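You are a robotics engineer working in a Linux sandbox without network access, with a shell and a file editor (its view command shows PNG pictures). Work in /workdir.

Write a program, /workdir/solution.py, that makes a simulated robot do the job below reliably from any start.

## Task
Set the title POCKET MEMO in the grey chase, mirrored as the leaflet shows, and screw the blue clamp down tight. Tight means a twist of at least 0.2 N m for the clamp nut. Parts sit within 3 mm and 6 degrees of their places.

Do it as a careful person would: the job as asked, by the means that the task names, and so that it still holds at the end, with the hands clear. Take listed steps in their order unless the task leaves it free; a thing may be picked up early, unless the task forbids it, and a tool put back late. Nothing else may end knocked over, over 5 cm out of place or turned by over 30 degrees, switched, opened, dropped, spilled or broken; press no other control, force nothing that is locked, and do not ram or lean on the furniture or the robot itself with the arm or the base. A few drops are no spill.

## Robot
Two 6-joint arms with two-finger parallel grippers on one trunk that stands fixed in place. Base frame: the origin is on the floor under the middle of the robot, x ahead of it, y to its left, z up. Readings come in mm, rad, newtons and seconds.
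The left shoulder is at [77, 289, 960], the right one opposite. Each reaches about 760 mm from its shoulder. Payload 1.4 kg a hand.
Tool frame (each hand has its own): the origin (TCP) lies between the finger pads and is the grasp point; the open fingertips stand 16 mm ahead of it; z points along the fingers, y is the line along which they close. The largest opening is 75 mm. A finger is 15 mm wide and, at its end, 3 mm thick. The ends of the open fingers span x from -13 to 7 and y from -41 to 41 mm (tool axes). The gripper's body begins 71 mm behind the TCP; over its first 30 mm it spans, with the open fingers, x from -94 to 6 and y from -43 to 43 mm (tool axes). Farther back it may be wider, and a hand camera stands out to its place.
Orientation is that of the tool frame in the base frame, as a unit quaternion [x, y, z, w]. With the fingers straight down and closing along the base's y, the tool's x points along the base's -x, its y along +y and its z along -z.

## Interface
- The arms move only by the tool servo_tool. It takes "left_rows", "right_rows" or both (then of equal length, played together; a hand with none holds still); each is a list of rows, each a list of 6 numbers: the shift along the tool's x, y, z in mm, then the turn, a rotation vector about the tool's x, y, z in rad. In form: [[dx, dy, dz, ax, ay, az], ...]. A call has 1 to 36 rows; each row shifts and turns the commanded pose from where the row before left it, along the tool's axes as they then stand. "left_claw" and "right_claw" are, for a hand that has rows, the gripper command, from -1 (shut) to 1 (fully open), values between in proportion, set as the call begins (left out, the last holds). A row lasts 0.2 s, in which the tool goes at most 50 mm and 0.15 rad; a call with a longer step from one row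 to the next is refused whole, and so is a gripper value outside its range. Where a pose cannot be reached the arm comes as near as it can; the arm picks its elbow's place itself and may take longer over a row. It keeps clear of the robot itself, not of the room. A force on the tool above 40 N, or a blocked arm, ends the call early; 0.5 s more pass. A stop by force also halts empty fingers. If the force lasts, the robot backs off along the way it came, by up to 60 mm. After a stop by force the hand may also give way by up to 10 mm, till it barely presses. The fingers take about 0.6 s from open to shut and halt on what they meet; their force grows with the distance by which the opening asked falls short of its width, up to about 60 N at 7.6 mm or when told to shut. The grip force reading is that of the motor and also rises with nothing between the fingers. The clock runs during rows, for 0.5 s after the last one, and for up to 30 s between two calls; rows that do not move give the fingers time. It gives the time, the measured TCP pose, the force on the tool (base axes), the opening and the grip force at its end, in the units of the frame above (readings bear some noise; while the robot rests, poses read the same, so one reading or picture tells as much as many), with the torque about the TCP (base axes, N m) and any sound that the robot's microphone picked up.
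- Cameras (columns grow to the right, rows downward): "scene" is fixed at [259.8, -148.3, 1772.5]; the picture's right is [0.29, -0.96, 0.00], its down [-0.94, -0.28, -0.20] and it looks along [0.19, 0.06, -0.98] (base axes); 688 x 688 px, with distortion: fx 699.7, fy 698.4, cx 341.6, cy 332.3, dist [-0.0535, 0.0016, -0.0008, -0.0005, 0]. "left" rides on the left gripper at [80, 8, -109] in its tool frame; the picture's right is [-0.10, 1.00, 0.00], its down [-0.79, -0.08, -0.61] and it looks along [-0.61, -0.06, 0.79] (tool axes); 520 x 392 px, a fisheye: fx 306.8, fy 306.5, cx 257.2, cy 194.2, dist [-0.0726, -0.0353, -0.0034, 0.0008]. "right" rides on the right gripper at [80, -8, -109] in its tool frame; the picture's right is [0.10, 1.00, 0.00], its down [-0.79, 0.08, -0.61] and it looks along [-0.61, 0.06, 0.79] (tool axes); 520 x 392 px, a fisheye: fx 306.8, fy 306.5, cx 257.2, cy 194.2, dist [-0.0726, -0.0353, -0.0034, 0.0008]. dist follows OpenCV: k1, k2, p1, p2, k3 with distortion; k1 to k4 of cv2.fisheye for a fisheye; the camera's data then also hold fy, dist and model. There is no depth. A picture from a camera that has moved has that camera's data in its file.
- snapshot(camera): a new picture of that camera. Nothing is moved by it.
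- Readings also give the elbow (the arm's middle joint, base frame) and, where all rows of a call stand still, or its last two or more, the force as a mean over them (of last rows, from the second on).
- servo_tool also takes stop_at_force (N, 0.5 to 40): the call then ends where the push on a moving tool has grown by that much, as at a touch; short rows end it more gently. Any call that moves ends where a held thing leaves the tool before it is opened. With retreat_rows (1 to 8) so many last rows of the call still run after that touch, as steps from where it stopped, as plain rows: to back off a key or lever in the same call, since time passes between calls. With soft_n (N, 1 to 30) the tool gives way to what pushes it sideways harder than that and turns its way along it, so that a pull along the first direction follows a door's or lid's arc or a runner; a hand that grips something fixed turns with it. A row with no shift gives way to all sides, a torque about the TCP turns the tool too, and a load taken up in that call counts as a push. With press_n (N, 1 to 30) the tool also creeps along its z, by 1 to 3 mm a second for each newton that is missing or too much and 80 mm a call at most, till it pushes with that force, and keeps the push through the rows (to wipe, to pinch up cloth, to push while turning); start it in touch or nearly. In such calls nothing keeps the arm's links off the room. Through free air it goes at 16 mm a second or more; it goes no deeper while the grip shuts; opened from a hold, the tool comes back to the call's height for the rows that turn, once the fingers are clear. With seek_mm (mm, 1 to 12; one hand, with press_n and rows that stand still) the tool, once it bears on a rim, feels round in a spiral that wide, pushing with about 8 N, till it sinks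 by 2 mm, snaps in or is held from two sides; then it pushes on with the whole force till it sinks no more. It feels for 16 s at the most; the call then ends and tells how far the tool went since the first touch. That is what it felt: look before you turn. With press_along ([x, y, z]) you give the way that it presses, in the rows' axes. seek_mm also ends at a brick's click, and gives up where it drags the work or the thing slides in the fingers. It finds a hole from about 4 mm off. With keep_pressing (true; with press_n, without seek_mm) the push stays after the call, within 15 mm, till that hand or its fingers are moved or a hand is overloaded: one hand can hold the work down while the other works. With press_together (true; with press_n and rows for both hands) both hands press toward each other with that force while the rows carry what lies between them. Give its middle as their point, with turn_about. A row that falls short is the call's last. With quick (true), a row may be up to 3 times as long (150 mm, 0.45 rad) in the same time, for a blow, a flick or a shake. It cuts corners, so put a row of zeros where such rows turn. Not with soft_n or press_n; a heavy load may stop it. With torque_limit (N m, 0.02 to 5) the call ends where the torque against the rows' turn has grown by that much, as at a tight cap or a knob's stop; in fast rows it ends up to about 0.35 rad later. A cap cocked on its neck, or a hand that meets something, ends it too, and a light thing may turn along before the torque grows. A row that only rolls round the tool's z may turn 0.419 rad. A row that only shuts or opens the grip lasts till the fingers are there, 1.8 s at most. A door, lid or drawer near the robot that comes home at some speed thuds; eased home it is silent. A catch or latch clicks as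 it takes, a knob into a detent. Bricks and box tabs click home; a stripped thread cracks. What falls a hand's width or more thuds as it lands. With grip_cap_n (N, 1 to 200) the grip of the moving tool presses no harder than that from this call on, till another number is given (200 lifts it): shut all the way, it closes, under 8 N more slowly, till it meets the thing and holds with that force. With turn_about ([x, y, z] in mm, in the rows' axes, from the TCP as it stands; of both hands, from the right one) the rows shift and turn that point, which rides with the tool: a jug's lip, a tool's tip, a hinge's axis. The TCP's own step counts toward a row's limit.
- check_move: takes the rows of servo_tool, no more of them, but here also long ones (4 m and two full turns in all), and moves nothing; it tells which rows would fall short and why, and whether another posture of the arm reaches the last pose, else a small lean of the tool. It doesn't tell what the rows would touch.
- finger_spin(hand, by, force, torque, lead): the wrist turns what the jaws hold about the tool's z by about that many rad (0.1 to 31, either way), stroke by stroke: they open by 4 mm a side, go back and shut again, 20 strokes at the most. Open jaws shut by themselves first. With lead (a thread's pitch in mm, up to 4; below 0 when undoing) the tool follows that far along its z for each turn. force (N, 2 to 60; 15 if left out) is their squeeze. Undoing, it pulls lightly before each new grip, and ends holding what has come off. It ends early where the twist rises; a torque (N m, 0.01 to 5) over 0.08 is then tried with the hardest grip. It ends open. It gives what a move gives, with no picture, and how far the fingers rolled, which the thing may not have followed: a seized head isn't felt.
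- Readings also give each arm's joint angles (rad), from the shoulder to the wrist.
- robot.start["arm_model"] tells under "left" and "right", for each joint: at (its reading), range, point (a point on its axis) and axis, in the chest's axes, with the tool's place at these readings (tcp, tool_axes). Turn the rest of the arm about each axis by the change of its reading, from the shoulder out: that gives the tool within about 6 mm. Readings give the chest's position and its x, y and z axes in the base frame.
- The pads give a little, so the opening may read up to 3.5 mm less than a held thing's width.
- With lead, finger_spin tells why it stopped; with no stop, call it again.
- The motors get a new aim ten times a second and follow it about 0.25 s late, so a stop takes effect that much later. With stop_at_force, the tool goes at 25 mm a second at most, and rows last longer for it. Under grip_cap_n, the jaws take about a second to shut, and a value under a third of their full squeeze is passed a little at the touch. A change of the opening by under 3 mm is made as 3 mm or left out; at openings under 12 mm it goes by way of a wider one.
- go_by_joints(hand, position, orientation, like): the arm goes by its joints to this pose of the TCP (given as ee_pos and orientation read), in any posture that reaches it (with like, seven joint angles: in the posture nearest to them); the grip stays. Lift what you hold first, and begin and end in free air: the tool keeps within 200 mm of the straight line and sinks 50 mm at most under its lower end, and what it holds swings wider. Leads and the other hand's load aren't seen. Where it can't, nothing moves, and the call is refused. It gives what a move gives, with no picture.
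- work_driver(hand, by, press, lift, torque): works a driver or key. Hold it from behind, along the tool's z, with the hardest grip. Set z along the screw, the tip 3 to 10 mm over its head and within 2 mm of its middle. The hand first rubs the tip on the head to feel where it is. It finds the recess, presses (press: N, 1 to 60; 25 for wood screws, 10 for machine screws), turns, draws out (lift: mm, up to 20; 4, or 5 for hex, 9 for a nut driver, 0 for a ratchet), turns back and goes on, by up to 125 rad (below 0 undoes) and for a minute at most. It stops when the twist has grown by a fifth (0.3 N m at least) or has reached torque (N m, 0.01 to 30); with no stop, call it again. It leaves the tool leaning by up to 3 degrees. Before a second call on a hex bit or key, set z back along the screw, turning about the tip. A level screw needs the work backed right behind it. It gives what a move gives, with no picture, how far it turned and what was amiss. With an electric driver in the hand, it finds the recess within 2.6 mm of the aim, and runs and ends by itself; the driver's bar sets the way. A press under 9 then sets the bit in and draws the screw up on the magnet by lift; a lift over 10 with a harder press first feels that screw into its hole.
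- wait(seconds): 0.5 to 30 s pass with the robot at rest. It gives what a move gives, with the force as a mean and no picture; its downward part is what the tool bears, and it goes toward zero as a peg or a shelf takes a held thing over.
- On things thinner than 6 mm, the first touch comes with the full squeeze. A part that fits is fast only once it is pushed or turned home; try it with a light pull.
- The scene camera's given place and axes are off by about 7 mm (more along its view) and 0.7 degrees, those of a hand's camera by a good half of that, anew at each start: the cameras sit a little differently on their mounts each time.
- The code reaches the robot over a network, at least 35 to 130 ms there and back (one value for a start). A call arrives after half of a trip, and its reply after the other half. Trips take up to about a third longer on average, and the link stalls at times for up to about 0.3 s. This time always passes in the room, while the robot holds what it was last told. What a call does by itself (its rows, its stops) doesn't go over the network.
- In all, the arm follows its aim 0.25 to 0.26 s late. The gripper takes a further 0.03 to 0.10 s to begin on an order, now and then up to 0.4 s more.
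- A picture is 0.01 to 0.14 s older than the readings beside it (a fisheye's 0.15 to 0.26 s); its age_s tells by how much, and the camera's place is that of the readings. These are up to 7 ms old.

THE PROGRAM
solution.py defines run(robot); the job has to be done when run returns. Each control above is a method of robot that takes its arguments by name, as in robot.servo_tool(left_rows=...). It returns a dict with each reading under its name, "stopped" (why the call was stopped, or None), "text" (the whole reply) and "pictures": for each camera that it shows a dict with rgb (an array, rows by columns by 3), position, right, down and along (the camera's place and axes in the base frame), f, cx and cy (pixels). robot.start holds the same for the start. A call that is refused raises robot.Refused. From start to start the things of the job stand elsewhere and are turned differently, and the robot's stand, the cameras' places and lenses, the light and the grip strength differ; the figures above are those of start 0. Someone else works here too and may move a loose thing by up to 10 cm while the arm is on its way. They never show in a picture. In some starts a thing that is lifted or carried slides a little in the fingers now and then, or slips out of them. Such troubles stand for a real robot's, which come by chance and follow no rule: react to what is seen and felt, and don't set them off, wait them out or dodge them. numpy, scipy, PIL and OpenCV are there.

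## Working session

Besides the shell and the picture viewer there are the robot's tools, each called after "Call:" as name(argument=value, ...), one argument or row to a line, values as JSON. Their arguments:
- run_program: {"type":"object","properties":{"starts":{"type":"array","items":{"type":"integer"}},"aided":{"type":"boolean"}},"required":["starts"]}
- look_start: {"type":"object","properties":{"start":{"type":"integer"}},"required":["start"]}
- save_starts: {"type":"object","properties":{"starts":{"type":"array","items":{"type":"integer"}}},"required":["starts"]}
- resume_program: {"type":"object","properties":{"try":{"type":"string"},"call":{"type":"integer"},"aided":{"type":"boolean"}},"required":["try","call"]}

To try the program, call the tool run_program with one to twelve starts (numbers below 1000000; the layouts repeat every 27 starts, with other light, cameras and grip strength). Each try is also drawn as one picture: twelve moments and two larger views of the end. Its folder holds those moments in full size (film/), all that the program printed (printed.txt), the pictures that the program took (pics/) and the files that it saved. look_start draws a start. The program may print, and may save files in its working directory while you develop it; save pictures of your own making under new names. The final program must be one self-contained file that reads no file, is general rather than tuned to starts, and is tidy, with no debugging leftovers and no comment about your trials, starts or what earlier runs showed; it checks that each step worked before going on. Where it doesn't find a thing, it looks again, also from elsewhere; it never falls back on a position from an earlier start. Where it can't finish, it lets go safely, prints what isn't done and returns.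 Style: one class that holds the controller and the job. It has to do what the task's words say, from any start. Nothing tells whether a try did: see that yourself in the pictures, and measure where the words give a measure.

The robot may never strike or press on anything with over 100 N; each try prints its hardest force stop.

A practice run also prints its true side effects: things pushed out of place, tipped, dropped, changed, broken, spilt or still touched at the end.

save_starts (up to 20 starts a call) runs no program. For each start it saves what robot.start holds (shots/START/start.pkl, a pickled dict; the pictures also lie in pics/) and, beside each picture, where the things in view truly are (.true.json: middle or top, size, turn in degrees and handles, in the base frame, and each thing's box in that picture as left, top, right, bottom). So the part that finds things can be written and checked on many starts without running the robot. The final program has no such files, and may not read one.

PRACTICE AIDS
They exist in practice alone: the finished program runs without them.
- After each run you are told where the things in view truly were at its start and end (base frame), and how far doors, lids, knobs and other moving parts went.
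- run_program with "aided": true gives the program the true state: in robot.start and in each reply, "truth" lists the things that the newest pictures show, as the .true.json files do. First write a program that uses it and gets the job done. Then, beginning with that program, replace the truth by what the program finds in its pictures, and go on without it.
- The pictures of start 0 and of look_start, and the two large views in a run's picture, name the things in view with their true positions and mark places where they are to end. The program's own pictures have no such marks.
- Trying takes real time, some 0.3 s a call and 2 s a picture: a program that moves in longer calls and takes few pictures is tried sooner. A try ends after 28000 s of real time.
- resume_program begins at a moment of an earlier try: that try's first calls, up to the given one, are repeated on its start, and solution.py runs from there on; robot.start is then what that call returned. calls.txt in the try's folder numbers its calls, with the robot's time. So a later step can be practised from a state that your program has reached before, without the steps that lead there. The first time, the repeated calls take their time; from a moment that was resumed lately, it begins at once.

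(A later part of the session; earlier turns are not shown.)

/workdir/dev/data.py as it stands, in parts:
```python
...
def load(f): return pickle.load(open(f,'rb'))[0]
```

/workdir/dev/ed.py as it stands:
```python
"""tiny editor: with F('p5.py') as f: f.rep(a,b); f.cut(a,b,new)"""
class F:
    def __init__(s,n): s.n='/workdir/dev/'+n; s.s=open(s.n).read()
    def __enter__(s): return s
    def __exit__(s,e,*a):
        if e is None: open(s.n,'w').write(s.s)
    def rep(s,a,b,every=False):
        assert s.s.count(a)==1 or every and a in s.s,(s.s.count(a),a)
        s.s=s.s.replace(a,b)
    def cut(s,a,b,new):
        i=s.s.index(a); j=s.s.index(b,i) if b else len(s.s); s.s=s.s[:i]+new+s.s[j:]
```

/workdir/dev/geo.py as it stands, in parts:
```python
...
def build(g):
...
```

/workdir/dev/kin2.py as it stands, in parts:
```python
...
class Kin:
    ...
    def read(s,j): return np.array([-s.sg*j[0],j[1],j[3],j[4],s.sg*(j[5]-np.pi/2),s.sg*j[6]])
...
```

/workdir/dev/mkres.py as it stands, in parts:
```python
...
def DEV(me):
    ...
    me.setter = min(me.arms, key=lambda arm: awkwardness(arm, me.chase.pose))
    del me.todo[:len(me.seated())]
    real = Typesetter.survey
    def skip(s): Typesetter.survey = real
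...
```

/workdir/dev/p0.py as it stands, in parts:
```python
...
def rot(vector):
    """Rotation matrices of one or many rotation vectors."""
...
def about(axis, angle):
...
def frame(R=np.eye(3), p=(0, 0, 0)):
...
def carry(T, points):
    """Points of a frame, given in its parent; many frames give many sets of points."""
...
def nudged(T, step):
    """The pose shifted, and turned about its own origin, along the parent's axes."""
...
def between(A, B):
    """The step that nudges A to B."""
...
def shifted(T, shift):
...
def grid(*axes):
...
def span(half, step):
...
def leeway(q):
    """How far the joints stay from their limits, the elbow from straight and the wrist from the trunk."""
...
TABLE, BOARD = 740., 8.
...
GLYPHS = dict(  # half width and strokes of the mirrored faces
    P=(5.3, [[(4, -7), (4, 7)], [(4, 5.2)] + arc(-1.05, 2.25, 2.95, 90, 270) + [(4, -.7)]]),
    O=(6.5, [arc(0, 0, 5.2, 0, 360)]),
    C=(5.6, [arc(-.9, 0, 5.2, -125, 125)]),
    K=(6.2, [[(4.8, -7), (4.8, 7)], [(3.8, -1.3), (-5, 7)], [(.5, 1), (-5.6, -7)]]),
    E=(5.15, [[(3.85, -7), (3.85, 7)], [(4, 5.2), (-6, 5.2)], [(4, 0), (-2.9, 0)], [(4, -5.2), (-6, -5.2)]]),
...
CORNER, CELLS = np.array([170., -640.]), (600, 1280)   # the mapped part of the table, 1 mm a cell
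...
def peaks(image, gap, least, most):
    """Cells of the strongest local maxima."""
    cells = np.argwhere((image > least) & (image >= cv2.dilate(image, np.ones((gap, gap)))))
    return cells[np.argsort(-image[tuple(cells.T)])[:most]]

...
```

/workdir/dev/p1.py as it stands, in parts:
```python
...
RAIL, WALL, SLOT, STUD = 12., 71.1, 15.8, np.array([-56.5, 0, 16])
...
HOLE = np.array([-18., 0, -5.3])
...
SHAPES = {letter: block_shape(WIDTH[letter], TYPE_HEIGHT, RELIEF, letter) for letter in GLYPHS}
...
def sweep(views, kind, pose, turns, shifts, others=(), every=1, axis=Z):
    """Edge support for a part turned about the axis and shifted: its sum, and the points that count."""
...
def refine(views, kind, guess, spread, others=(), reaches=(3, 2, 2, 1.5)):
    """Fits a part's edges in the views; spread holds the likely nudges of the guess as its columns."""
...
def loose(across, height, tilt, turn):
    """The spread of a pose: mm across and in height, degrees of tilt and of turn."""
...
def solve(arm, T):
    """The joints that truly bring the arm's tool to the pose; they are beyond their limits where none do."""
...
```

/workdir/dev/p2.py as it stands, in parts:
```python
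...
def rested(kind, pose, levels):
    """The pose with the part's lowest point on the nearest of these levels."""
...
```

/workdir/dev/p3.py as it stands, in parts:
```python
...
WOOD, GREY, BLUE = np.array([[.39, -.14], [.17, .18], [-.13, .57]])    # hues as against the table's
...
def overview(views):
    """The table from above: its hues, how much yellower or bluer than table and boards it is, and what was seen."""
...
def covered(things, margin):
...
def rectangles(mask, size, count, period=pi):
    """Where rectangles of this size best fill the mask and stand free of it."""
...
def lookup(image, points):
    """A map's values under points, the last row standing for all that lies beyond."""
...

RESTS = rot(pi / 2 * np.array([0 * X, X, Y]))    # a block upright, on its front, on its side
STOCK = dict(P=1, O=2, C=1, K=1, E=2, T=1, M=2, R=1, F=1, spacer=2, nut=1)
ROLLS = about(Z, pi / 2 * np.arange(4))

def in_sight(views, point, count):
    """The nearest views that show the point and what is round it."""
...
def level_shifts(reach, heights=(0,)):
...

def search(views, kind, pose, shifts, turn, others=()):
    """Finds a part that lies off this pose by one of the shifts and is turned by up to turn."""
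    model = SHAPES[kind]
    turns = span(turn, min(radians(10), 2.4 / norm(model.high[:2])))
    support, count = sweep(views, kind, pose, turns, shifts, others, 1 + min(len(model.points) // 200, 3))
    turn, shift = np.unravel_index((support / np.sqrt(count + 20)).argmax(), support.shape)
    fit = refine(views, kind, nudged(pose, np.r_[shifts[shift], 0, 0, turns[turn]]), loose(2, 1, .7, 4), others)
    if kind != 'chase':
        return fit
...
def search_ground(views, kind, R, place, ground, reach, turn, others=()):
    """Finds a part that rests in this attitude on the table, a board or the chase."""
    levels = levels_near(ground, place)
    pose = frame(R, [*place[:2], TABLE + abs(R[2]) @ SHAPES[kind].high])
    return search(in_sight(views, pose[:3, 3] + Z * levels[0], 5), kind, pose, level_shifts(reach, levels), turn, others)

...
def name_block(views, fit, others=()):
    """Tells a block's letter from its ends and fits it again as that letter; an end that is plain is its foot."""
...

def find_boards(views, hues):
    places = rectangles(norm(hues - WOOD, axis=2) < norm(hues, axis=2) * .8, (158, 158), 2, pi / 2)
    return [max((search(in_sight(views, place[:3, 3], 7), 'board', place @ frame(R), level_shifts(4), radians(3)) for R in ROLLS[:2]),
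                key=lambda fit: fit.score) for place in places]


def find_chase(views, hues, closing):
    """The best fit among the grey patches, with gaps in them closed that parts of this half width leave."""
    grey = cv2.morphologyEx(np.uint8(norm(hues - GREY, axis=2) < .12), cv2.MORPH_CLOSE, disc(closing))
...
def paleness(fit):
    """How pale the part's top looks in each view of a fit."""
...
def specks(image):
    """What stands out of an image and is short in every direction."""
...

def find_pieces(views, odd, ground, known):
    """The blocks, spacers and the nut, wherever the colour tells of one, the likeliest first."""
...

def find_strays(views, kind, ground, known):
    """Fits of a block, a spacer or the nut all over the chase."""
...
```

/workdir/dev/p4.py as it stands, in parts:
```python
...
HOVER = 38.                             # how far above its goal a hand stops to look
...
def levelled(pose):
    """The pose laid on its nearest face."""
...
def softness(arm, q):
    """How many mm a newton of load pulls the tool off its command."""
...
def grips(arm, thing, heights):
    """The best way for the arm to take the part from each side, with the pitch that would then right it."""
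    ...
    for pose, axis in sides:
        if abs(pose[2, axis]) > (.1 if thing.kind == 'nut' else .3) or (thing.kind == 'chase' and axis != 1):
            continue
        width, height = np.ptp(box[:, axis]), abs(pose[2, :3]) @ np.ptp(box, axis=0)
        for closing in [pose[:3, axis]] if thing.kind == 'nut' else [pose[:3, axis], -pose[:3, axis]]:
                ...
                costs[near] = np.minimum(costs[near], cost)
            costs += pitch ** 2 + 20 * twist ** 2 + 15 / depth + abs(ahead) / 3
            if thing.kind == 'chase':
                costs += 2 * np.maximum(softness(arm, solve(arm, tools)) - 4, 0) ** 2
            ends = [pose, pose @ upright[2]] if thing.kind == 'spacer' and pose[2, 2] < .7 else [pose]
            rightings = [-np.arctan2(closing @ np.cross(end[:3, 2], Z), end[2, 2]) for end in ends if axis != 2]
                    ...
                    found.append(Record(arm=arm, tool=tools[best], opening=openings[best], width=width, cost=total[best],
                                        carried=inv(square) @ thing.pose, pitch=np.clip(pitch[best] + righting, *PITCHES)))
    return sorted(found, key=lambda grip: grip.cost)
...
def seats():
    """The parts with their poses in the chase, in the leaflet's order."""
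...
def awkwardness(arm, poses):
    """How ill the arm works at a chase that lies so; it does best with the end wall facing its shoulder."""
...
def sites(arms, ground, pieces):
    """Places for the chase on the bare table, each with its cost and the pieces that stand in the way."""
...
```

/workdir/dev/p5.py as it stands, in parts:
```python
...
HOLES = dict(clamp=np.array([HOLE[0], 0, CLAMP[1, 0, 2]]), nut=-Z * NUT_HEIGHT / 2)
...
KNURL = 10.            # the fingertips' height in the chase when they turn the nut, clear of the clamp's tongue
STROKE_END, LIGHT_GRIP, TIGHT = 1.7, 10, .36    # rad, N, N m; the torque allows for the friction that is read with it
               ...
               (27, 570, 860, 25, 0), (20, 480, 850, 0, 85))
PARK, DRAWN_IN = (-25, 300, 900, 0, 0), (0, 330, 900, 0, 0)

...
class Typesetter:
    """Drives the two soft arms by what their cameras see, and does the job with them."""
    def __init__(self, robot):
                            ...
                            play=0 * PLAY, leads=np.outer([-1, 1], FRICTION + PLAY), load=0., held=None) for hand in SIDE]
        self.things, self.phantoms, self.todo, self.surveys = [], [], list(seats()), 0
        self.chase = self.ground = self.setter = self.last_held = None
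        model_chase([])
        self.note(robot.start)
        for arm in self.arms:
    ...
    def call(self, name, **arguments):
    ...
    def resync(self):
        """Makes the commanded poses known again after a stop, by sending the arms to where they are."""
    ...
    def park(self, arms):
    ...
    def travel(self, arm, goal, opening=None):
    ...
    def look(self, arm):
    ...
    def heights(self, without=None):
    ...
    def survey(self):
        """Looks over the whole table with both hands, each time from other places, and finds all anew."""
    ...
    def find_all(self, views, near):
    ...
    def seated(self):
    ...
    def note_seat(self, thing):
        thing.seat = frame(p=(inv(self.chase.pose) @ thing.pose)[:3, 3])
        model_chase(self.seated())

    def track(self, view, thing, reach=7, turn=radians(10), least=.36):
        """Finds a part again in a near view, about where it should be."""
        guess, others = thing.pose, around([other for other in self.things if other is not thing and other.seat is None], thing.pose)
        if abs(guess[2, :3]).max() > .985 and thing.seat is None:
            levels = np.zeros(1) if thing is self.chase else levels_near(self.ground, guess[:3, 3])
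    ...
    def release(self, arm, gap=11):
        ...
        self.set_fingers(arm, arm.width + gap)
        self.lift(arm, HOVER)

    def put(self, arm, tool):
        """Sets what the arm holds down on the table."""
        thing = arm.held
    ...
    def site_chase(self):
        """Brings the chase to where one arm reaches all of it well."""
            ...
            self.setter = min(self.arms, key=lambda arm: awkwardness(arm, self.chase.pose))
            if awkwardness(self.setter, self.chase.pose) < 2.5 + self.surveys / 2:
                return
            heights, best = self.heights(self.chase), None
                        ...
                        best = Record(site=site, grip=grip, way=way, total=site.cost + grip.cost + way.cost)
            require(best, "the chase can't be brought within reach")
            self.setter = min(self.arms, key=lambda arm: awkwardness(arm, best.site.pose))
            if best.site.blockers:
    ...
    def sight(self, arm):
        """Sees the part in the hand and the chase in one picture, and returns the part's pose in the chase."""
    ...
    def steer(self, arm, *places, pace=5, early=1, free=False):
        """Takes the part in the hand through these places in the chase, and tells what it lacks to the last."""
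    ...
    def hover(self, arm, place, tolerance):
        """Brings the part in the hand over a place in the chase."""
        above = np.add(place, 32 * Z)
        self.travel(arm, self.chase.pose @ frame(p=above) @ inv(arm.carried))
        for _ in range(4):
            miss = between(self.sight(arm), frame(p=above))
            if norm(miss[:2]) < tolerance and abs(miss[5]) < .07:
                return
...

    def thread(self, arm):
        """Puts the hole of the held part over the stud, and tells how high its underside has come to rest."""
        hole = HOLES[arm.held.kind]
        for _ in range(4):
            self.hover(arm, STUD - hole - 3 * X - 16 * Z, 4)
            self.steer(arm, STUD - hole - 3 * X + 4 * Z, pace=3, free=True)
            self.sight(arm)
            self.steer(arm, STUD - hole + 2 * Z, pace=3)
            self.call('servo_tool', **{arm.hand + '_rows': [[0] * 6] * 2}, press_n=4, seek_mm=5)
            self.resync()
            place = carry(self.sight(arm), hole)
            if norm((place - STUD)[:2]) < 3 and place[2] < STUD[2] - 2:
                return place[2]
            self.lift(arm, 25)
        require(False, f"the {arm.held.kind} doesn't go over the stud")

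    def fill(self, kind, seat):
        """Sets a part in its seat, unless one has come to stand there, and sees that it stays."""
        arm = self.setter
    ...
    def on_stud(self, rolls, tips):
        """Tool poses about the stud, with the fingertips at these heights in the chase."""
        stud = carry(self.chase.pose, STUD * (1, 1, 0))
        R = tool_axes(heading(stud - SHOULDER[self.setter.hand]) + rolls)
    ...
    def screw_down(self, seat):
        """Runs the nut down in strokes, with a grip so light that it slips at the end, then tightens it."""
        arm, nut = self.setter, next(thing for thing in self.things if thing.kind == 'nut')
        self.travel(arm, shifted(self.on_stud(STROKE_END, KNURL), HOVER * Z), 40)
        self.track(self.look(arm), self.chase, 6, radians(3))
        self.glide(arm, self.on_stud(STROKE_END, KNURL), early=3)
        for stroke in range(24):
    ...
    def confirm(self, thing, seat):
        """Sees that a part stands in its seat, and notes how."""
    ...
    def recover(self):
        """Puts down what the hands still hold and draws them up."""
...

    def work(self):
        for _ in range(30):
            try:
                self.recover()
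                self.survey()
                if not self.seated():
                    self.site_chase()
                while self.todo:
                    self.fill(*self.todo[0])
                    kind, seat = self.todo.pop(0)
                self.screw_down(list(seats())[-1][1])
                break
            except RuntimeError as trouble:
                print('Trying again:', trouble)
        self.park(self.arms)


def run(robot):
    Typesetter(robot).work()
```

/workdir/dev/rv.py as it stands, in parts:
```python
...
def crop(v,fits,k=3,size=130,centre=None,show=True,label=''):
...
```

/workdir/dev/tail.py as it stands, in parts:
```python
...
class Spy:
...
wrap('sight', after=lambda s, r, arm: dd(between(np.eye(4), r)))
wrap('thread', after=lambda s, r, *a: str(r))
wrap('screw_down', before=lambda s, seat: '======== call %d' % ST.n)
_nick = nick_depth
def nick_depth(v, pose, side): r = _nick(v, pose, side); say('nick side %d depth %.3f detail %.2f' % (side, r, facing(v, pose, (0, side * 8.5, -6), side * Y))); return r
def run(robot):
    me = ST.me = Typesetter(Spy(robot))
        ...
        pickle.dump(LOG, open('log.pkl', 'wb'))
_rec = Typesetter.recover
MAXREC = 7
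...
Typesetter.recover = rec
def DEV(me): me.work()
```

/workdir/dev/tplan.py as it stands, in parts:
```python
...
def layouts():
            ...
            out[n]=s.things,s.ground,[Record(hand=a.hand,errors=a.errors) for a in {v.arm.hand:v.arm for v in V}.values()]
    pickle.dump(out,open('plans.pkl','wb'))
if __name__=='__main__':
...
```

View /workdir/runs/028_start19/film.png

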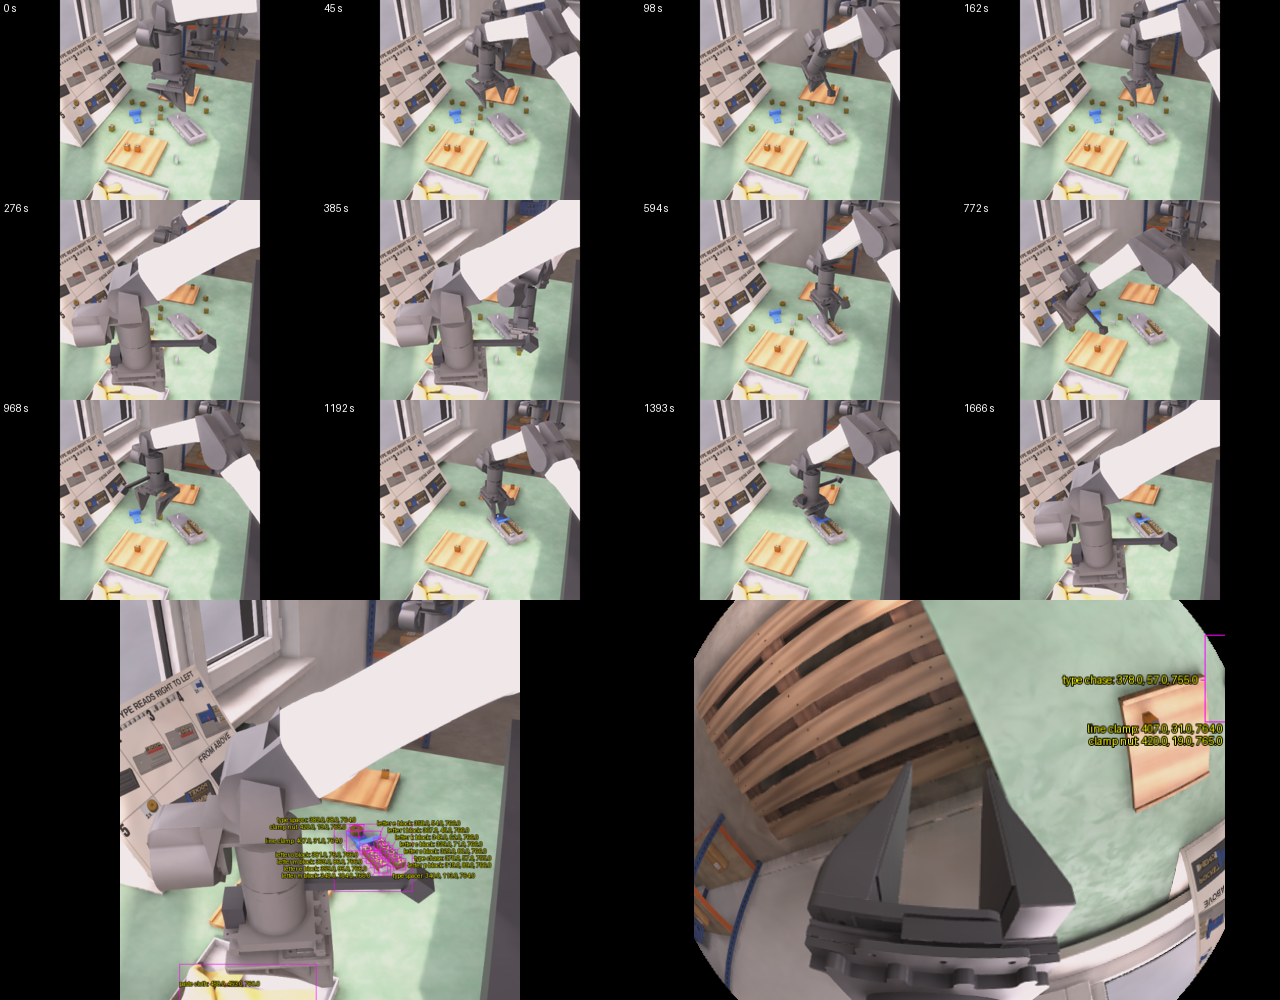

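```bash
cd /workdir/dev
python3 - <<'E'
from ed import F
with F('p5.py') as f:
    f.cut("    def thread(self, arm):","    def fill(",'''    def thread(self, arm):
        """Puts the hole of the held part over the stud; the clamp comes down a little clear of the rows."""
        hole = HOLES[arm.held.kind]
        wanted = self.stud - hole + 3 * Z - 2 * X * (arm.held.kind == 'clamp')
        for attempt in range(9):
            self.hover(arm, wanted, 6)
            self.steer(arm, wanted, pace=7, early=3, free=True)
            miss = self.sight(arm)[:3, 3] - wanted
            if norm(miss[:2]) < 1.6 + .3 * attempt:
                self.call('servo_tool', **{arm.hand + '_rows': [[0] * 6] * 2}, press_n=4, seek_mm=5)
                self.resync()
                miss = carry(self.sight(arm), hole) - self.stud
                if norm(miss[:2]) < 3 and miss[2] < -2:
                    return
            self.lift(arm, 30)
        require(False, f"the {arm.held.kind} doesn't go over the stud")

''')
    f.rep("        self.chase = self.ground = self.setter = self.last_held = None\n","        self.chase = self.ground = self.setter = self.last_held = None\n        self.stud = STUD\n")
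    f.rep("""        thing.seat = frame(p=(inv(self.chase.pose) @ thing.pose)[:3, 3])
""","""        pose = inv(self.chase.pose) @ thing.pose
        thing.seat = frame(p=pose[:3, 3])
        if thing.kind == 'clamp':
            self.stud = np.r_[carry(pose, HOLE)[:2], STUD[2]]
""")
    f.rep("stud = carry(self.chase.pose, STUD * (1, 1, 0))","stud = carry(self.chase.pose, self.stud * (1, 1, 0))")
    f.rep("""        above = np.add(place, 32 * Z)
        self.travel(arm, self.chase.pose @ frame(p=above) @ inv(arm.carried))
""","""        above = np.add(place, 32 * Z)
        tool = self.chase.pose @ frame(p=above) @ inv(arm.carried)
        if norm(between(self.tool(arm), tool)[:3]) > 15:
            self.travel(arm, tool)
""")
with F('tail.py') as f:
    f.rep("wrap('thread', after=lambda s, r, *a: str(r))\n","")
E
cat > a.py <<'E'
from tplan import *
things,g,arms=pickle.load(open('plans.pkl','rb'))[7]
d=Dry(things,g,arms)
h=d.heights(d.chase)
gr=grips(arms[1],d.chase,h)[0]
for lift in (0,20,30,40,50): q=solve(gr.arm,shifted(gr.tool,lift*Z));print(lift,leeway(q),softness(gr.arm,q),q)
S=sorted(sites(arms,g,things[1:]),key=lambda s:s.cost)
body = grid(span(90, 9), span(43, 8.6), [0]).reshape(-1, 3)
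res=[]
for s in S[::7]:
    step=between(d.chase.pose,s.pose)
    for turn in (step[5], step[5] - np.sign(step[5]) * 2 * pi):
        poses = nudged(levelled(d.chase.pose), np.linspace(0, 1, 25)[:, None] * np.r_[step[:2], 0, 0, 0, turn])
        lift = lookup(h[..., -1], carry(poses, body)).max() - TABLE + 20
        tools = poses @ inv(levelled(d.chase.pose)) @ gr.tool
        path = solve(gr.arm, shifted(tools, lift * Z))
        res.append((leeway(path).min(),leeway(path).argmin(),softness(gr.arm,path).max(),lift,s.cost,np.degrees(turn)))
for r in sorted(res,reverse=True)[:8]: print(np.array(r))
E
python3 a.py
```

```text
0 0.0629586475764732 4.943919960857352 [ 0.45  1.23  0.7   0.99 -0.12 -0.53]
20 0.05055131751523023 4.8634040835316155 [ 0.45  1.22  0.65  1.05 -0.12 -0.53]
30 0.04301448886566338 4.820706379962825 [ 0.45  1.21  0.62  1.09 -0.12 -0.53]
40 0.03460827014221216 4.775539164074969 [ 0.45  1.21  0.58  1.13 -0.12 -0.53]
50 0.026163064868449087 4.7267079443591395 [ 0.45  1.22  0.53  1.17 -0.12 -0.53]
[ 0.04  0.    4.81 32.67 74.97 31.37]
[ 0.03  0.    4.77 40.18 63.23 61.91]
[  0.03   0.     4.76  42.96  77.47 -32.41]
[ 0.03  0.    4.76 42.96  9.66 92.18]
[  0.03   0.     4.76  42.97  79.47 -32.41]
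[  0.03   0.     4.76  42.97  77.97 -43.63]
[  0.03   0.     4.76  42.97  66.23 -57.96]
[  0.03   0.     4.76  42.97  64.98 -13.08]
```

```bash
cd /workdir/dev; python3 - <<'E'
from ed import F
with F('p4.py') as f:
    f.rep("costs += 2 * np.maximum(softness(arm, solve(arm, tools)) - 4, 0) ** 2\n","costs += 2 * np.maximum(softness(arm, solve(arm, tools)) - 4, 0) ** 2 + 20 * (leeways < .065)\n")
E
python3 tplan.py 7 0 | cut -c1-200;  cat > a.py <<'E'
from tplan import *
import pickle
L=pickle.load(open('layouts.pkl','rb'))
for n in sorted(L):
    odd=[(t['name'],t['centre'],t['tilt'],t['foot_top_z']) for t in L[n] if t.get('tilt',0) not in (0,1,2,89,90,91) and ('letter' in t['name'] or 'nut' in t['name'] or 'spacer' in t['name'] or 'clamp' in t['name'])]
    if odd: print(n,odd)
P=pickle.load(open('plans.pkl','rb'))
for n in (3,12,24,25,23):
    print(n,[ (t['name'],t['centre'],t['tilt']) for t in L[n] if ('letter' in t['name'] or 'nut' in t['name'] or 'spacer' in t['name'] or 'clamp' in t['name']) and min(norm(np.array(t['centre'])-x.pose[:3,3]) for x in P[n][0])>5])
print(sorted(glob.glob('/workdir/runs/0*/ov.pkl')))
E
python3 a.py
```

```text
0 17 26s CHASEr(soft 5.2 lift 43) Pr! Or! id Cr3 Cr! Kr1 Kr! Er1 Er! Tr2 Tr! spr! Mr2 Mr! El2 Er! Ml2 Mr! Or! spr4 spr! clr3 clr! nur2 nur!
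7 17 22s CHASEr(soft 5.5 lift 43) Pl! Ol2 Ol! Cr1 Cl! Kl2 Kl! El! id Tl4 Tl! spl! Ml2 Ml! El2 El! Mr1 Ml! Or2 Ol! spl2 spl! cll2 cll! nul!
0 [('clamp nut', [556.0, -232.0, 755.0], 3, [748.0, 762.0])]
12 [('clamp nut', [457.0, -35.0, 751.0], 37, [735.0, 767.0])]
3 [('letter p block', [447.0, -288.0, 760.0], 0), ('letter m block', [561.0, -257.0, 760.0], 0), ('letter f block', [443.0, -357.0, 760.0], 0)]
12 [('clamp nut', [457.0, -35.0, 751.0], 37), ('letter f block', [447.0, -168.0, 760.0], 0)]
24 []
25 []
23 [('letter f block', [447.0, -218.0, 760.0], 0)]
['/workdir/runs/009_start108/ov.pkl', '/workdir/runs/009_start111/ov.pkl', '/workdir/runs/009_start113/ov.pkl', '/workdir/runs/009_start115/ov.pkl', '/workdir/runs/009_start118/ov.pkl', '/workdir/runs/009_start120/ov.pkl', '/workdir/runs/009_start123/ov.pkl', '/workdir/runs/009_start125/ov.pkl', '/workdir/runs/009_start130/ov.pkl', '/workdir/runs/009_start132/ov.pkl', '/workdir/runs/009_start133/ov.pkl', '/workdir/runs/009_start134/ov.pkl', '/workdir/runs/010_start138/ov.pkl', '/workdir/runs/010_start142/ov.pkl', '/workdir/runs/010_start159/ov.pkl']
```

```bash
cd /workdir/dev; cat > a.py <<'E'
from tplan import *
ims=[]
for f in ('009_start111','009_start120'):
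    V,T,tr,_=pickle.load(open('/workdir/runs/%s/ov.pkl'%f,'rb'))
    print(f,len(V),[(t.kind,t.pose[:3,3].round(),round(t.score,2)) for t in T])
    hues,odd,seen=overview(V)
    ims.append(cv2.cvtColor(np.uint8(np.clip(128+odd*300,0,255))[::-1,::-1][100:,250:1080].copy(),cv2.COLOR_GRAY2BGR))
    ims.append(cv2.cvtColor(np.uint8(np.clip(specks(-odd)*1500,0,255))[::-1,::-1][100:,250:1080].copy(),cv2.COLOR_GRAY2BGR))
sheet([cv2.resize(i,None,fx=.75,fy=.75) for i in ims],2,'r')
E
python3 a.py
```

```text
009_start111 24 [('M', array([464., -56., 752.]), np.float32(1.66)), ('T', array([ 502., -105.,  752.]), np.float32(1.56)), ('C', array([426., -80., 751.]), np.float32(1.21)), ('E', array([598.,   9., 751.]), np.float32(1.08)), ('M', array([ 561., -258.,  760.]), np.float32(1.06)), ('E', array([642., -44., 752.]), np.float32(1.01)), ('K', array([508.,  75., 760.]), np.float32(0.68)), ('P', array([ 446., -289.,  760.]), np.float32(0.56)), ('R', array([495., 128., 759.]), np.float32(0.54)), ('F', array([ 443., -358.,  759.]), np.float32(0.48))]
009_start120 24 [('T', array([598., 149., 751.]), np.float32(1.86)), ('P', array([411.,  80., 751.]), np.float32(1.62)), ('M', array([614., 213., 752.]), np.float32(1.59)), ('E', array([356., -23., 751.]), np.float32(1.48)), ('O', array([ 323., -100.,  751.]), np.float32(1.32)), ('M', array([284.,  72., 751.]), np.float32(1.3)), ('E', array([348., 146., 752.]), np.float32(1.08)), ('C', array([438., 219., 760.]), np.float32(0.99)), ('K', array([602., 273., 751.]), np.float32(0.83)), ('F', array([ 447., -168.,  760.]), np.float32(0.73)), ('R', array([495., 281., 759.]), np.float32(0.42))]
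```

View /workdir/v/r.png

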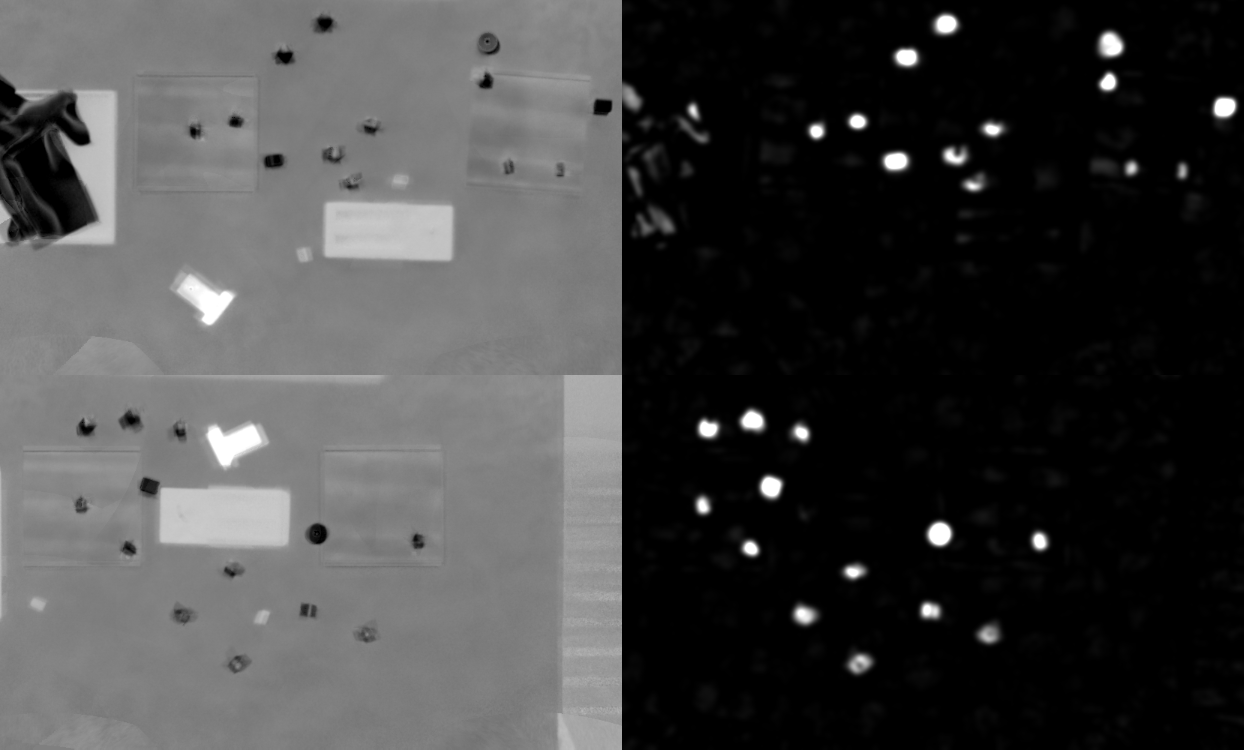

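```bash
cd /workdir/dev; cat > a.py <<'E'
from tplan import *
for f in sorted(glob.glob('/workdir/runs/0*/ov.pkl')):
    V,T,tr,_=pickle.load(open(f,'rb'))
    hues,odd,seen=overview(V)
    B=find_boards(V,hues)
    print(f[14:26],[(b.pose[:3,3].round(),round(b.score,2)) for b in B],[p[:2,3] for p in rectangles(norm(hues - WOOD, axis=2) < norm(hues, axis=2) * .8, (158, 158), 5, pi / 2)])
E
python3 a.py
```

```text
009_start108 [(array([ 489., -269.,  738.]), np.float64(0.46)), (array([546., 130., 739.]), np.float64(0.57))] [array([ 488.5, -269.5]), array([544.5, 130.5]), array([546.5, 130.5]), array([548.5, 130.5]), array([548.5, 364.5])]
009_start111 [(array([495., 129., 739.]), np.float64(0.57)), (array([495., 129., 739.]), np.float64(0.57))] [array([494.5, 128.5]), array([496.5, 128.5]), array([ 494.5, -313.5]), array([494.5, 358.5])]
009_start113 [(array([527., 277., 740.]), np.float64(0.48)), (array([ 497., -122.,  739.]), np.float64(0.47))] [array([524.5, 276.5]), array([ 496.5, -121.5]), array([422.5, 506.5])]
009_start115 [(array([489., 183., 739.]), np.float64(0.55)), (array([ 509., -258.,  739.]), np.float64(0.56))] [array([490.5, 182.5]), array([ 510.5, -257.5]), array([498.5, 418.5]), array([488.5, 622.5]), array([424.5, 622.5])]
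009_start118 [(array([486., 192., 739.]), np.float64(0.53)), (array([ 511., -227.,  738.]), np.float64(0.48))] [array([486.5, 192.5]), array([ 510.5, -225.5]), array([496.5, 418.5])]
009_start120 [(array([495., 281., 740.]), np.float64(0.59)), (array([495., 281., 740.]), np.float64(0.59))] [array([494.5, 280.5]), array([496.5, 280.5]), array([ 496.5, -119.5]), array([418.5, 508.5])]
009_start123 [(array([ 418., -241.,  739.]), np.float64(0.42)), (array([495., 182., 739.]), np.float64(0.57))] [array([ 418.5, -241.5]), array([494.5, 182.5]), array([496.5, 182.5]), array([494.5, 420.5])]
009_start125 [(array([ 496., -169.,  740.]), np.float64(0.42)), (array([495., 231., 740.]), np.float64(0.5))] [array([ 496.5, -169.5]), array([496.5, 230.5])]
009_start130 [(array([494., 281., 739.]), np.float64(0.51)), (array([ 386., -148.,  739.]), np.float64(0.44))] [array([494.5, 280.5]), array([ 386.5, -147.5]), array([424.5, 490.5])]
009_start132 [(array([496., 228., 740.]), np.float64(0.56)), (array([ 495., -172.,  739.]), np.float64(0.53))] [array([494.5, 226.5]), array([ 494.5, -171.5]), array([ 496.5, -171.5]), array([420.5, 452.5])]
009_start133 [(array([494., -68., 740.]), np.float64(0.38)), (array([494., 332., 740.]), np.float64(0.4))] [array([494.5, -67.5]), array([494.5, 332.5]), array([496.5, 332.5])]
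009_start134 [(array([496., 178., 739.]), np.float64(0.54)), (array([ 496., -223.,  739.]), np.float64(0.58))] [array([496.5, 178.5]), array([ 494.5, -223.5]), array([426.5, 380.5]), array([490.5, 424.5])]
010_start138 [(array([496., 129., 739.]), np.float64(0.52)), (array([ 495., -313.,  740.]), np.float64(0.45))] [array([496.5, 128.5]), array([ 496.5, -313.5]), array([494.5, 360.5]), array([ 424.5, -587.5]), array([424.5, 558.5])]
010_start142 [(array([490., 183., 739.]), np.float64(0.57)), (array([ 510., -259.,  739.]), np.float64(0.56))] [array([490.5, 182.5]), array([ 512.5, -257.5]), array([496.5, 422.5]), array([422.5, 622.5]), array([486.5, 622.5])]
010_start159 [(array([ 495., -172.,  739.]), np.float64(0.56)), (array([495., 228., 740.]), np.float64(0.6))] [array([ 494.5, -173.5]), array([496.5, 226.5]), array([424.5, 444.5])]
```

```bash
cd /workdir/dev; python3 - <<'E'
from ed import F
with F('p0.py') as f:
    f.rep('''    """Cells of the strongest local maxima."""
''','''    """Cells of the strongest local maxima, one of each tie."""
    image = image + np.linspace(0, 1e-6, image.size).reshape(image.shape)
''')
with F('p3.py') as f:
    f.cut("def find_boards(","def find_chase(",'''def find_boards(views, hues):
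    places = rectangles(norm(hues - WOOD, axis=2) < norm(hues, axis=2) * .8, (158, 158), 3, pi / 2)
    fits = [max((search(in_sight(views, place[:3, 3], 7), 'board', place @ frame(R), level_shifts(4), radians(3)) for R in ROLLS[:2]),
                key=lambda fit: fit.score) for place in places]
    return sorted(fits, key=lambda fit: -fit.score)[:2]


''')
E
cat > a.py <<'E'
from tplan import *
for f in ('009_start111','009_start120','009_start132','009_start133','009_start108'):
    V,T,tr,_=pickle.load(open('/workdir/runs/%s/ov.pkl'%f,'rb'))
    s=Dry.__new__(Dry);s.things,s.chase,s.phantoms=[],None,[];s.find_all(V,[])
    print(f,len(s.things),[t.kind for t in s.things])
    if f.endswith('120'):
        pickle.dump((V,s.things,s.ground),open('t120.pkl','wb'))
        p=np.array([457,-35,751.]);ims=[crop(v,[],4,70,p) for v in in_sight(V,p,8)];sheet(ims,4,'r')
E
python3 a.py
```

```text
009_start111 17 ['chase', 'clamp', 'K', 'E', 'T', 'R', 'E', 'P', 'M', 'nut', 'M', 'F', 'spacer', 'C', 'spacer', 'block', 'block']
009_start120 17 ['chase', 'clamp', 'M', 'C', 'F', 'K', 'E', 'T', 'E', 'R', 'O', 'spacer', 'P', 'M', 'spacer', 'block', 'nut']
009_start132 17 ['chase', 'clamp', 'R', 'M', 'E', 'O', 'C', 'F', 'T', 'E', 'O', 'K', 'P', 'nut', 'spacer', 'spacer', 'block']
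009_start133 17 ['chase', 'clamp', 'C', 'F', 'M', 'P', 'E', 'K', 'O', 'O', 'block', 'M', 'R', 'spacer', 'nut', 'spacer', 'block']
009_start108 17 ['chase', 'clamp', 'P', 'M', 'E', 'R', 'E', 'T', 'O', 'K', 'F', 'O', 'spacer', 'block', 'spacer', 'M', 'nut']
```

View /workdir/v/r.png

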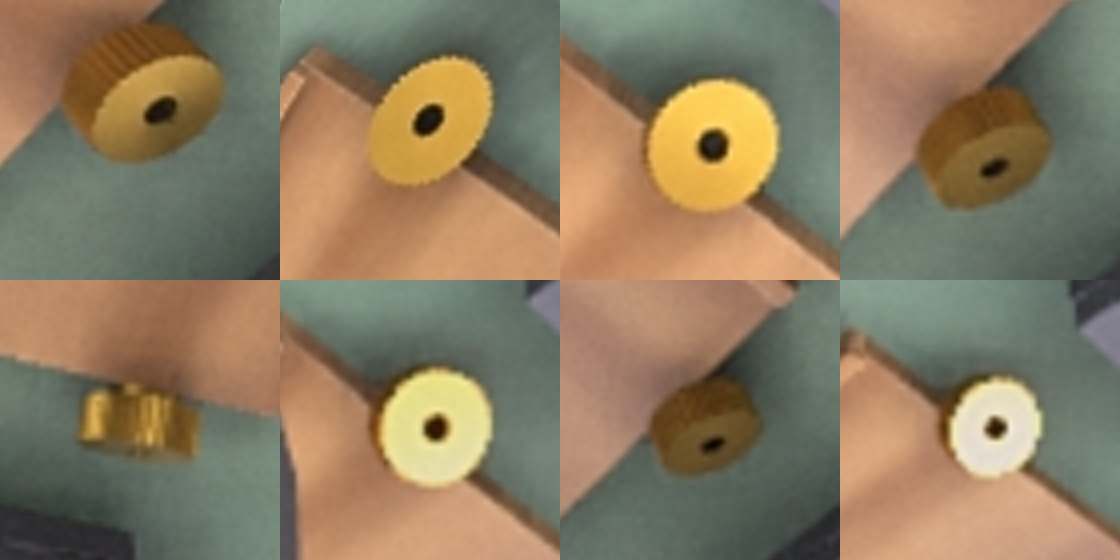

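```bash
cd /workdir/dev; python3 - <<'E'
from ed import F
with F('p3.py') as f:
    f.rep("""    model = SHAPES[kind]
    turns = span(turn, min(radians(10), 2.4 / norm(model.high[:2])))
    support, count = sweep(views, kind, pose, turns, shifts, others, 1 + min(len(model.points) // 200, 3))
""","""    model, axis = SHAPES[kind], pose[:3, abs(pose[2, :3]).argmax()]
    turns = span(turn, min(radians(10), 2.4 / norm(model.high[:2])))
    support, count = sweep(views, kind, pose, turns, shifts, others, 1 + min(len(model.points) // 200, 3), axis)
""")
    f.rep("""    fit = refine(views, kind, nudged(pose, np.r_[shifts[shift], 0, 0, turns[turn]]), loose(2, 1, .7, 4), others)
""","""    spread = loose(2, 2, 8, 5) if leans(pose) else loose(2, 1, .7, 4)
    fit = refine(views, kind, nudged(pose, np.r_[shifts[shift], turns[turn] * axis]), spread, others)
""")
    f.rep("def search(views,",'''def leans(pose):
    return abs(pose[2, :3]).max() < .985


def search(views,''')
    f.rep("""    pose = frame(R, [*place[:2], TABLE + abs(R[2]) @ SHAPES[kind].high])
""","""    pose = rested(kind, frame(R, [*place[:2], 0]), [TABLE])
""")
    f.rep("RESTS = rot(pi / 2 * np.array([0 * X, X, Y]))    # a block upright, on its front, on its side\n",
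          "RESTS = rot(pi / 2 * np.array([0 * X, X, Y]))    # a block upright, on its front, on its side\nLEANS = about(Z, np.arange(6) * pi / 3) @ about(X, radians(27))\n")
    f.cut("def find_pieces(","def find_strays(",'''def brass_fits(views, place, lean, ground, known):
    """A block on each of its faces and the nut, fitted about the place, with a premium on a letter that is read."""
    fits = [search_ground(views, 'block', lean @ R, place, ground, 8, pi / 2, known) for R in RESTS]
    fits = [name_block(in_sight(views, fit.pose[:3, 3], 5), fit, known) for fit in fits]
    fits += [search_ground(views, 'nut', lean @ R, place, ground, 10, turn, known) for R, turn in zip(RESTS, (0, pi / 2))]
    for fit in fits:
        fit.score += .2 * (fit.kind in GLYPHS)
    return fits


def steel_fits(views, place, lean, ground, known):
    """The same for a spacer, with a premium on its pale top."""
    fits = [search_ground(views, 'spacer', lean @ R, place, ground, 11, pi / 2, known) for R in RESTS]
    for fit in fits:
        fit.score += .6 * np.mean(abs(paleness(fit) - .16) < .1) - .4 if fit.marks else 0
    return fits


def find_pieces(views, odd, ground, known):
    """Fits wherever the colour tells of a piece; a strong speck that no level piece explains may be a leaning one."""
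    found = []
    for sign, fitter, faint, strong, most in ((-1, brass_fits, .04, .2, 22), (1, steel_fits, .02, .08, 10)):
        signs = specks(sign * odd) * (ground.open & ~covered(known, 4))
        for cell in peaks(signs, 13, faint, most):
            fits = fitter(views, CORNER + cell, np.eye(3), ground, known)
            if max(fit.score for fit in fits) < .5 and signs[tuple(cell)] > .6 * strong and abs(CORNER + cell)[1] < 450:
                fits += [fit for lean in LEANS for fit in fitter(views, CORNER + cell, lean, ground, known)]
            for fit in fits:
                fit.score += .2 * min(lookup(signs, fit.pose[:3, 3]) / strong, 1) - .05 * leans(fit.pose)
            found += fits
    return found


''')
with F('p5.py') as f:
    f.rep("if abs(guess[2, :3]).max() > .985 and thing.seat is None:","if not leans(guess) and thing.seat is None:")
E
cat > a.py <<'E'
from tplan import *
import time
L=pickle.load(open('layouts.pkl','rb'))
import rv,tplan
_b=rv.brass_fits;_s=rv.steel_fits
def spy(g):
    def f(views,place,lean,ground,known):
        r=g(views,place,lean,ground,known);b=max(r,key=lambda f:f.score)
        if lean[2,2]==1 and b.score<.6: print('   ',place,b.kind,round(b.score,2))
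        if lean[2,2]!=1: print('      lean',b.kind,round(b.score,2),b.pose[:3,3].round(),np.degrees(np.arccos(abs(b.pose[2,:3]).max())).round())
        return r
    return f
rv.brass_fits=spy(_b);rv.steel_fits=spy(_s)
for f in sys.argv[1:]:
    V,T,tr,_=pickle.load(open('/workdir/runs/009_start%s/ov.pkl'%f,'rb'));t0=time.time()
    s=Dry.__new__(Dry);s.things,s.chase,s.phantoms=[],None,[];s.find_all(V,[])
    print(f,'%.0fs'%(time.time()-t0),len(s.things),[t.kind+('*' if leans(t.pose) else '') for t in s.things])
    for t in s.things:
        if leans(t.pose): print(t.kind,t.pose[:3,3],np.degrees(np.arccos(abs(t.pose[2,:3]))))
E
python3 a.py 120 132 111
```

```text
    [459. -38.] nut 0.28
      lean nut 0.27 [457. -34. 750.] 18.0
      lean F 0.39 [460. -32. 751.] 25.0
      lean nut 0.64 [457. -35. 750.] 36.0
      lean nut 0.66 [458. -35. 750.] 37.0
      lean nut 0.49 [458. -34. 750.] 33.0
      lean nut 0.26 [458. -34. 749.] 23.0
    [276. 612.] spacer 0.16
    [ 502. -193.] spacer 0.18
    [344. 509.] spacer 0.25
    [421. 211.] spacer 0.01
    [282.  73.] spacer 0.11
    [ 454. -193.] spacer 0.02
    [ 425. -179.] spacer -0.05
    [ 457. -131.] spacer -0.23
120 14s 17 ['chase', 'clamp', 'M', 'C', 'F', 'K', 'E', 'T', 'E', 'R', 'spacer', 'O', 'spacer', 'P', 'M', 'block', 'nut*']
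nut [457.65 -34.92 749.95] [89.83 52.97 37.03]
    [446. 322.] block 0.53
    [407. 596.] nut 0.44
    [348. 627.] block 0.45
    [287. 630.] block 0.0
    [493. 596.] nut 0.35
    [275. 562.] spacer 0.2
    [284. 572.] spacer 0.07
    [346. 452.] spacer 0.28
    [478. 596.] spacer 0.29
    [ 501. -241.] spacer 0.19
    [393. 596.] spacer 0.33
    [599. -69.] spacer 0.36
132 13s 17 ['chase', 'clamp', 'R', 'M', 'E', 'O', 'C', 'F', 'T', 'E', 'O', 'K', 'P', 'spacer', 'spacer', 'nut', 'block']
    [276. 567.] nut 0.34
    [268. 540.] nut 0.4
    [279. 540.] block 0.37
    [ 526. -415.] block 0.47
      lean block 0.41 [ 526. -408.  752.] 24.0
      lean block 0.36 [ 526. -414.  751.] 15.0
      lean block 0.36 [ 526. -416.  750.] 20.0
      lean block 0.37 [ 526. -413.  753.] 28.0
      lean nut 0.36 [ 530. -410.  755.] 26.0
      lean nut 0.36 [ 529. -419.  755.] 30.0
    [455.  21.] block 0.51
    [491. 497.] F 0.43
    [406. 497.] nut 0.44
    [273. 464.] spacer 0.04
    [281. 605.] spacer 0.11
    [288. 477.] spacer 0.22
    [260. 476.] spacer 0.22
    [201. 548.] spacer 0.16
    [ 571. -245.] spacer 0.36
      lean spacer 0.39 [ 565. -252.  761.] 26.0
      lean spacer 0.47 [ 561. -255.  761.] 30.0
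      lean spacer 0.35 [ 565. -247.  752.] 32.0
      lean spacer 0.31 [ 559. -255.  754.] 28.0
      lean spacer 0.33 [ 565. -256.  760.] 32.0
      lean spacer 0.27 [ 574. -254.  755.] 26.0
    [291. 569.] spacer 0.45
    [212. 585.] spacer 0
111 16s 17 ['chase', 'clamp', 'K', 'E', 'T', 'R', 'E', 'P', 'M', 'nut', 'M', 'spacer', 'F', 'spacer', 'C', 'block', 'block']
```

```bash
cd /workdir/dev; python3 - <<'E'
from ed import F
with F('p4.py') as f:
    f.rep("""        if abs(pose[2, axis]) > (.1 if thing.kind == 'nut' else .3) or (thing.kind == 'chase' and axis != 1):
            continue
""","""        slant = pose[2, axis]
        if abs(slant) > (.1 if thing.kind == 'nut' else .42) or (thing.kind == 'chase' and axis != 1):
            continue
        squeeze = np.r_[0, 0, 0, slant * np.cross(Z, pose[:3, axis])]
        pose = nudged(pose, squeeze)
""")
    f.rep("+ 15 / depth + abs(ahead) / 3\n","+ 15 / depth + abs(ahead) / 3 + 30 * slant ** 2\n")
    f.rep("carried=inv(square) @ thing.pose, pitch=","carried=inv(square) @ nudged(thing.pose, squeeze),\n                                        pitch=")
with F('p5.py') as f:
    f.rep("self.things, self.phantoms, self.todo, self.surveys = [], [], list(seats()), 0","self.things, self.phantoms, self.surveys = [], [], 0")
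    f.rep("""            if awkwardness(self.setter, self.chase.pose) < 2.5 + self.surveys / 2:
""","""            if awkwardness(self.setter, self.chase.pose) < 2.5 + self.surveys / 2 + 8 * bool(self.seated()):
""")
    f.rep("""            require(best, "the chase can't be brought within reach")
""","""            if not best and self.seated():
                return
            require(best, "the chase can't be brought within reach")
""")
    f.rep("""        arm, nut = self.setter, next(thing for thing in self.things if thing.kind == 'nut')
        self.travel(arm, shifted(self.on_stud(STROKE_END, KNURL), HOVER * Z), 40)
        self.track(self.look(arm), self.chase, 6, radians(3))
""","""        arm, nut = self.setter, next(thing for thing in self.seated() if thing.kind == 'nut')
        self.travel(arm, shifted(self.on_stud(STROKE_END, KNURL), HOVER * Z), 40)
        self.confirm(nut, nut.seat)
""")
    f.rep("""                self.lift(arm, HOVER)
                return self.confirm(nut, seat)
""","""                self.lift(arm, HOVER)
                self.confirm(nut, seat)
                return require(nut.seat[2, 3] < seat[2, 3] + 3, 'the nut has stuck on its way down')
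""")
    f.cut("    def work(self):","def run(",'''    def work(self):
        """Does the job; after any trouble it frees the hands, finds all anew and goes on from what is done."""
        order = list(seats())
        for _ in range(ATTEMPTS):
            try:
                self.recover()
                self.survey()
                self.site_chase()
                for kind, seat in order[len(self.seated()):]:
                    self.fill(kind, seat)
                self.screw_down(order[-1][1])
                print('The title is set and the clamp is tight.')
                break
            except Exception as trouble:
                print('Looking again:', trouble)
        else:
            print('Not done:', ', '.join([f'setting the {kind}' for kind, _ in order[len(self.seated()):]] + ['tightening the nut']))
        self.withdraw()

    def withdraw(self):
        """Leaves the hands empty and clear of the work."""
        for _ in range(3):
            try:
                self.recover()
                return self.park(self.arms)
            except Exception as trouble:
                print('The hands are not clear yet:', trouble)


''')
    f.rep("PARK, DRAWN_IN =","ATTEMPTS = 30\nPARK, DRAWN_IN =")
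with F('tail.py') as f:
    f.cut("_rec = Typesetter.recover","def DEV(me)",'''ATTEMPTS = 9
def print(*a, **k):
    import builtins, sys
    if 'file' in k: return builtins.print(*a, **k)
    if sys.exc_info()[0] not in (None, RuntimeError): say('TROUBLE CRASH', traceback.format_exc())
    say('PRINT', *a)
''')
with F('tplan.py') as f: pass
with F('mkres.py') as f: f.rep("    del me.todo[:len(me.seated())]\n","")
E
python3 - <<'E'
import sys;sys.argv=['x']
exec(open('/workdir/dev/tplan.py').read().split("if __name__")[0])
layouts()
E
python3 tplan.py 3 12 | cut -c1-250; ./build.sh
```

```text
3 15 15s CHASEr(soft 4.0 lift 39) id Pl2 Pl! id Or4 Ol! Cl2 Cl! Kl2 Kl! Er2 El! Tr2 Tl! spl! Ml2 Ml! Er3 El! id FAIL no M is in sight
12 15 25s Mr2 CHASEl(soft 4.0 lift 43) Pr! Or1 Or! Cl1 Cr! Kl2 Kr! Er2 Er! Tl2 Tr! spr! Mr! Er1 Er! Ml2 Mr! id Ol5 Or! spl1 spr! cll2 clr! FAIL no nut is in sight
2047 ../solution.py
Traceback (most recent call last):
  File "<stdin>", line 3, in <module>
  File "<string>", line 29, in layouts
  File "p5", line 302, in find_all
  File "p5", line 54, in require
RuntimeError: the chase is not in sight
```

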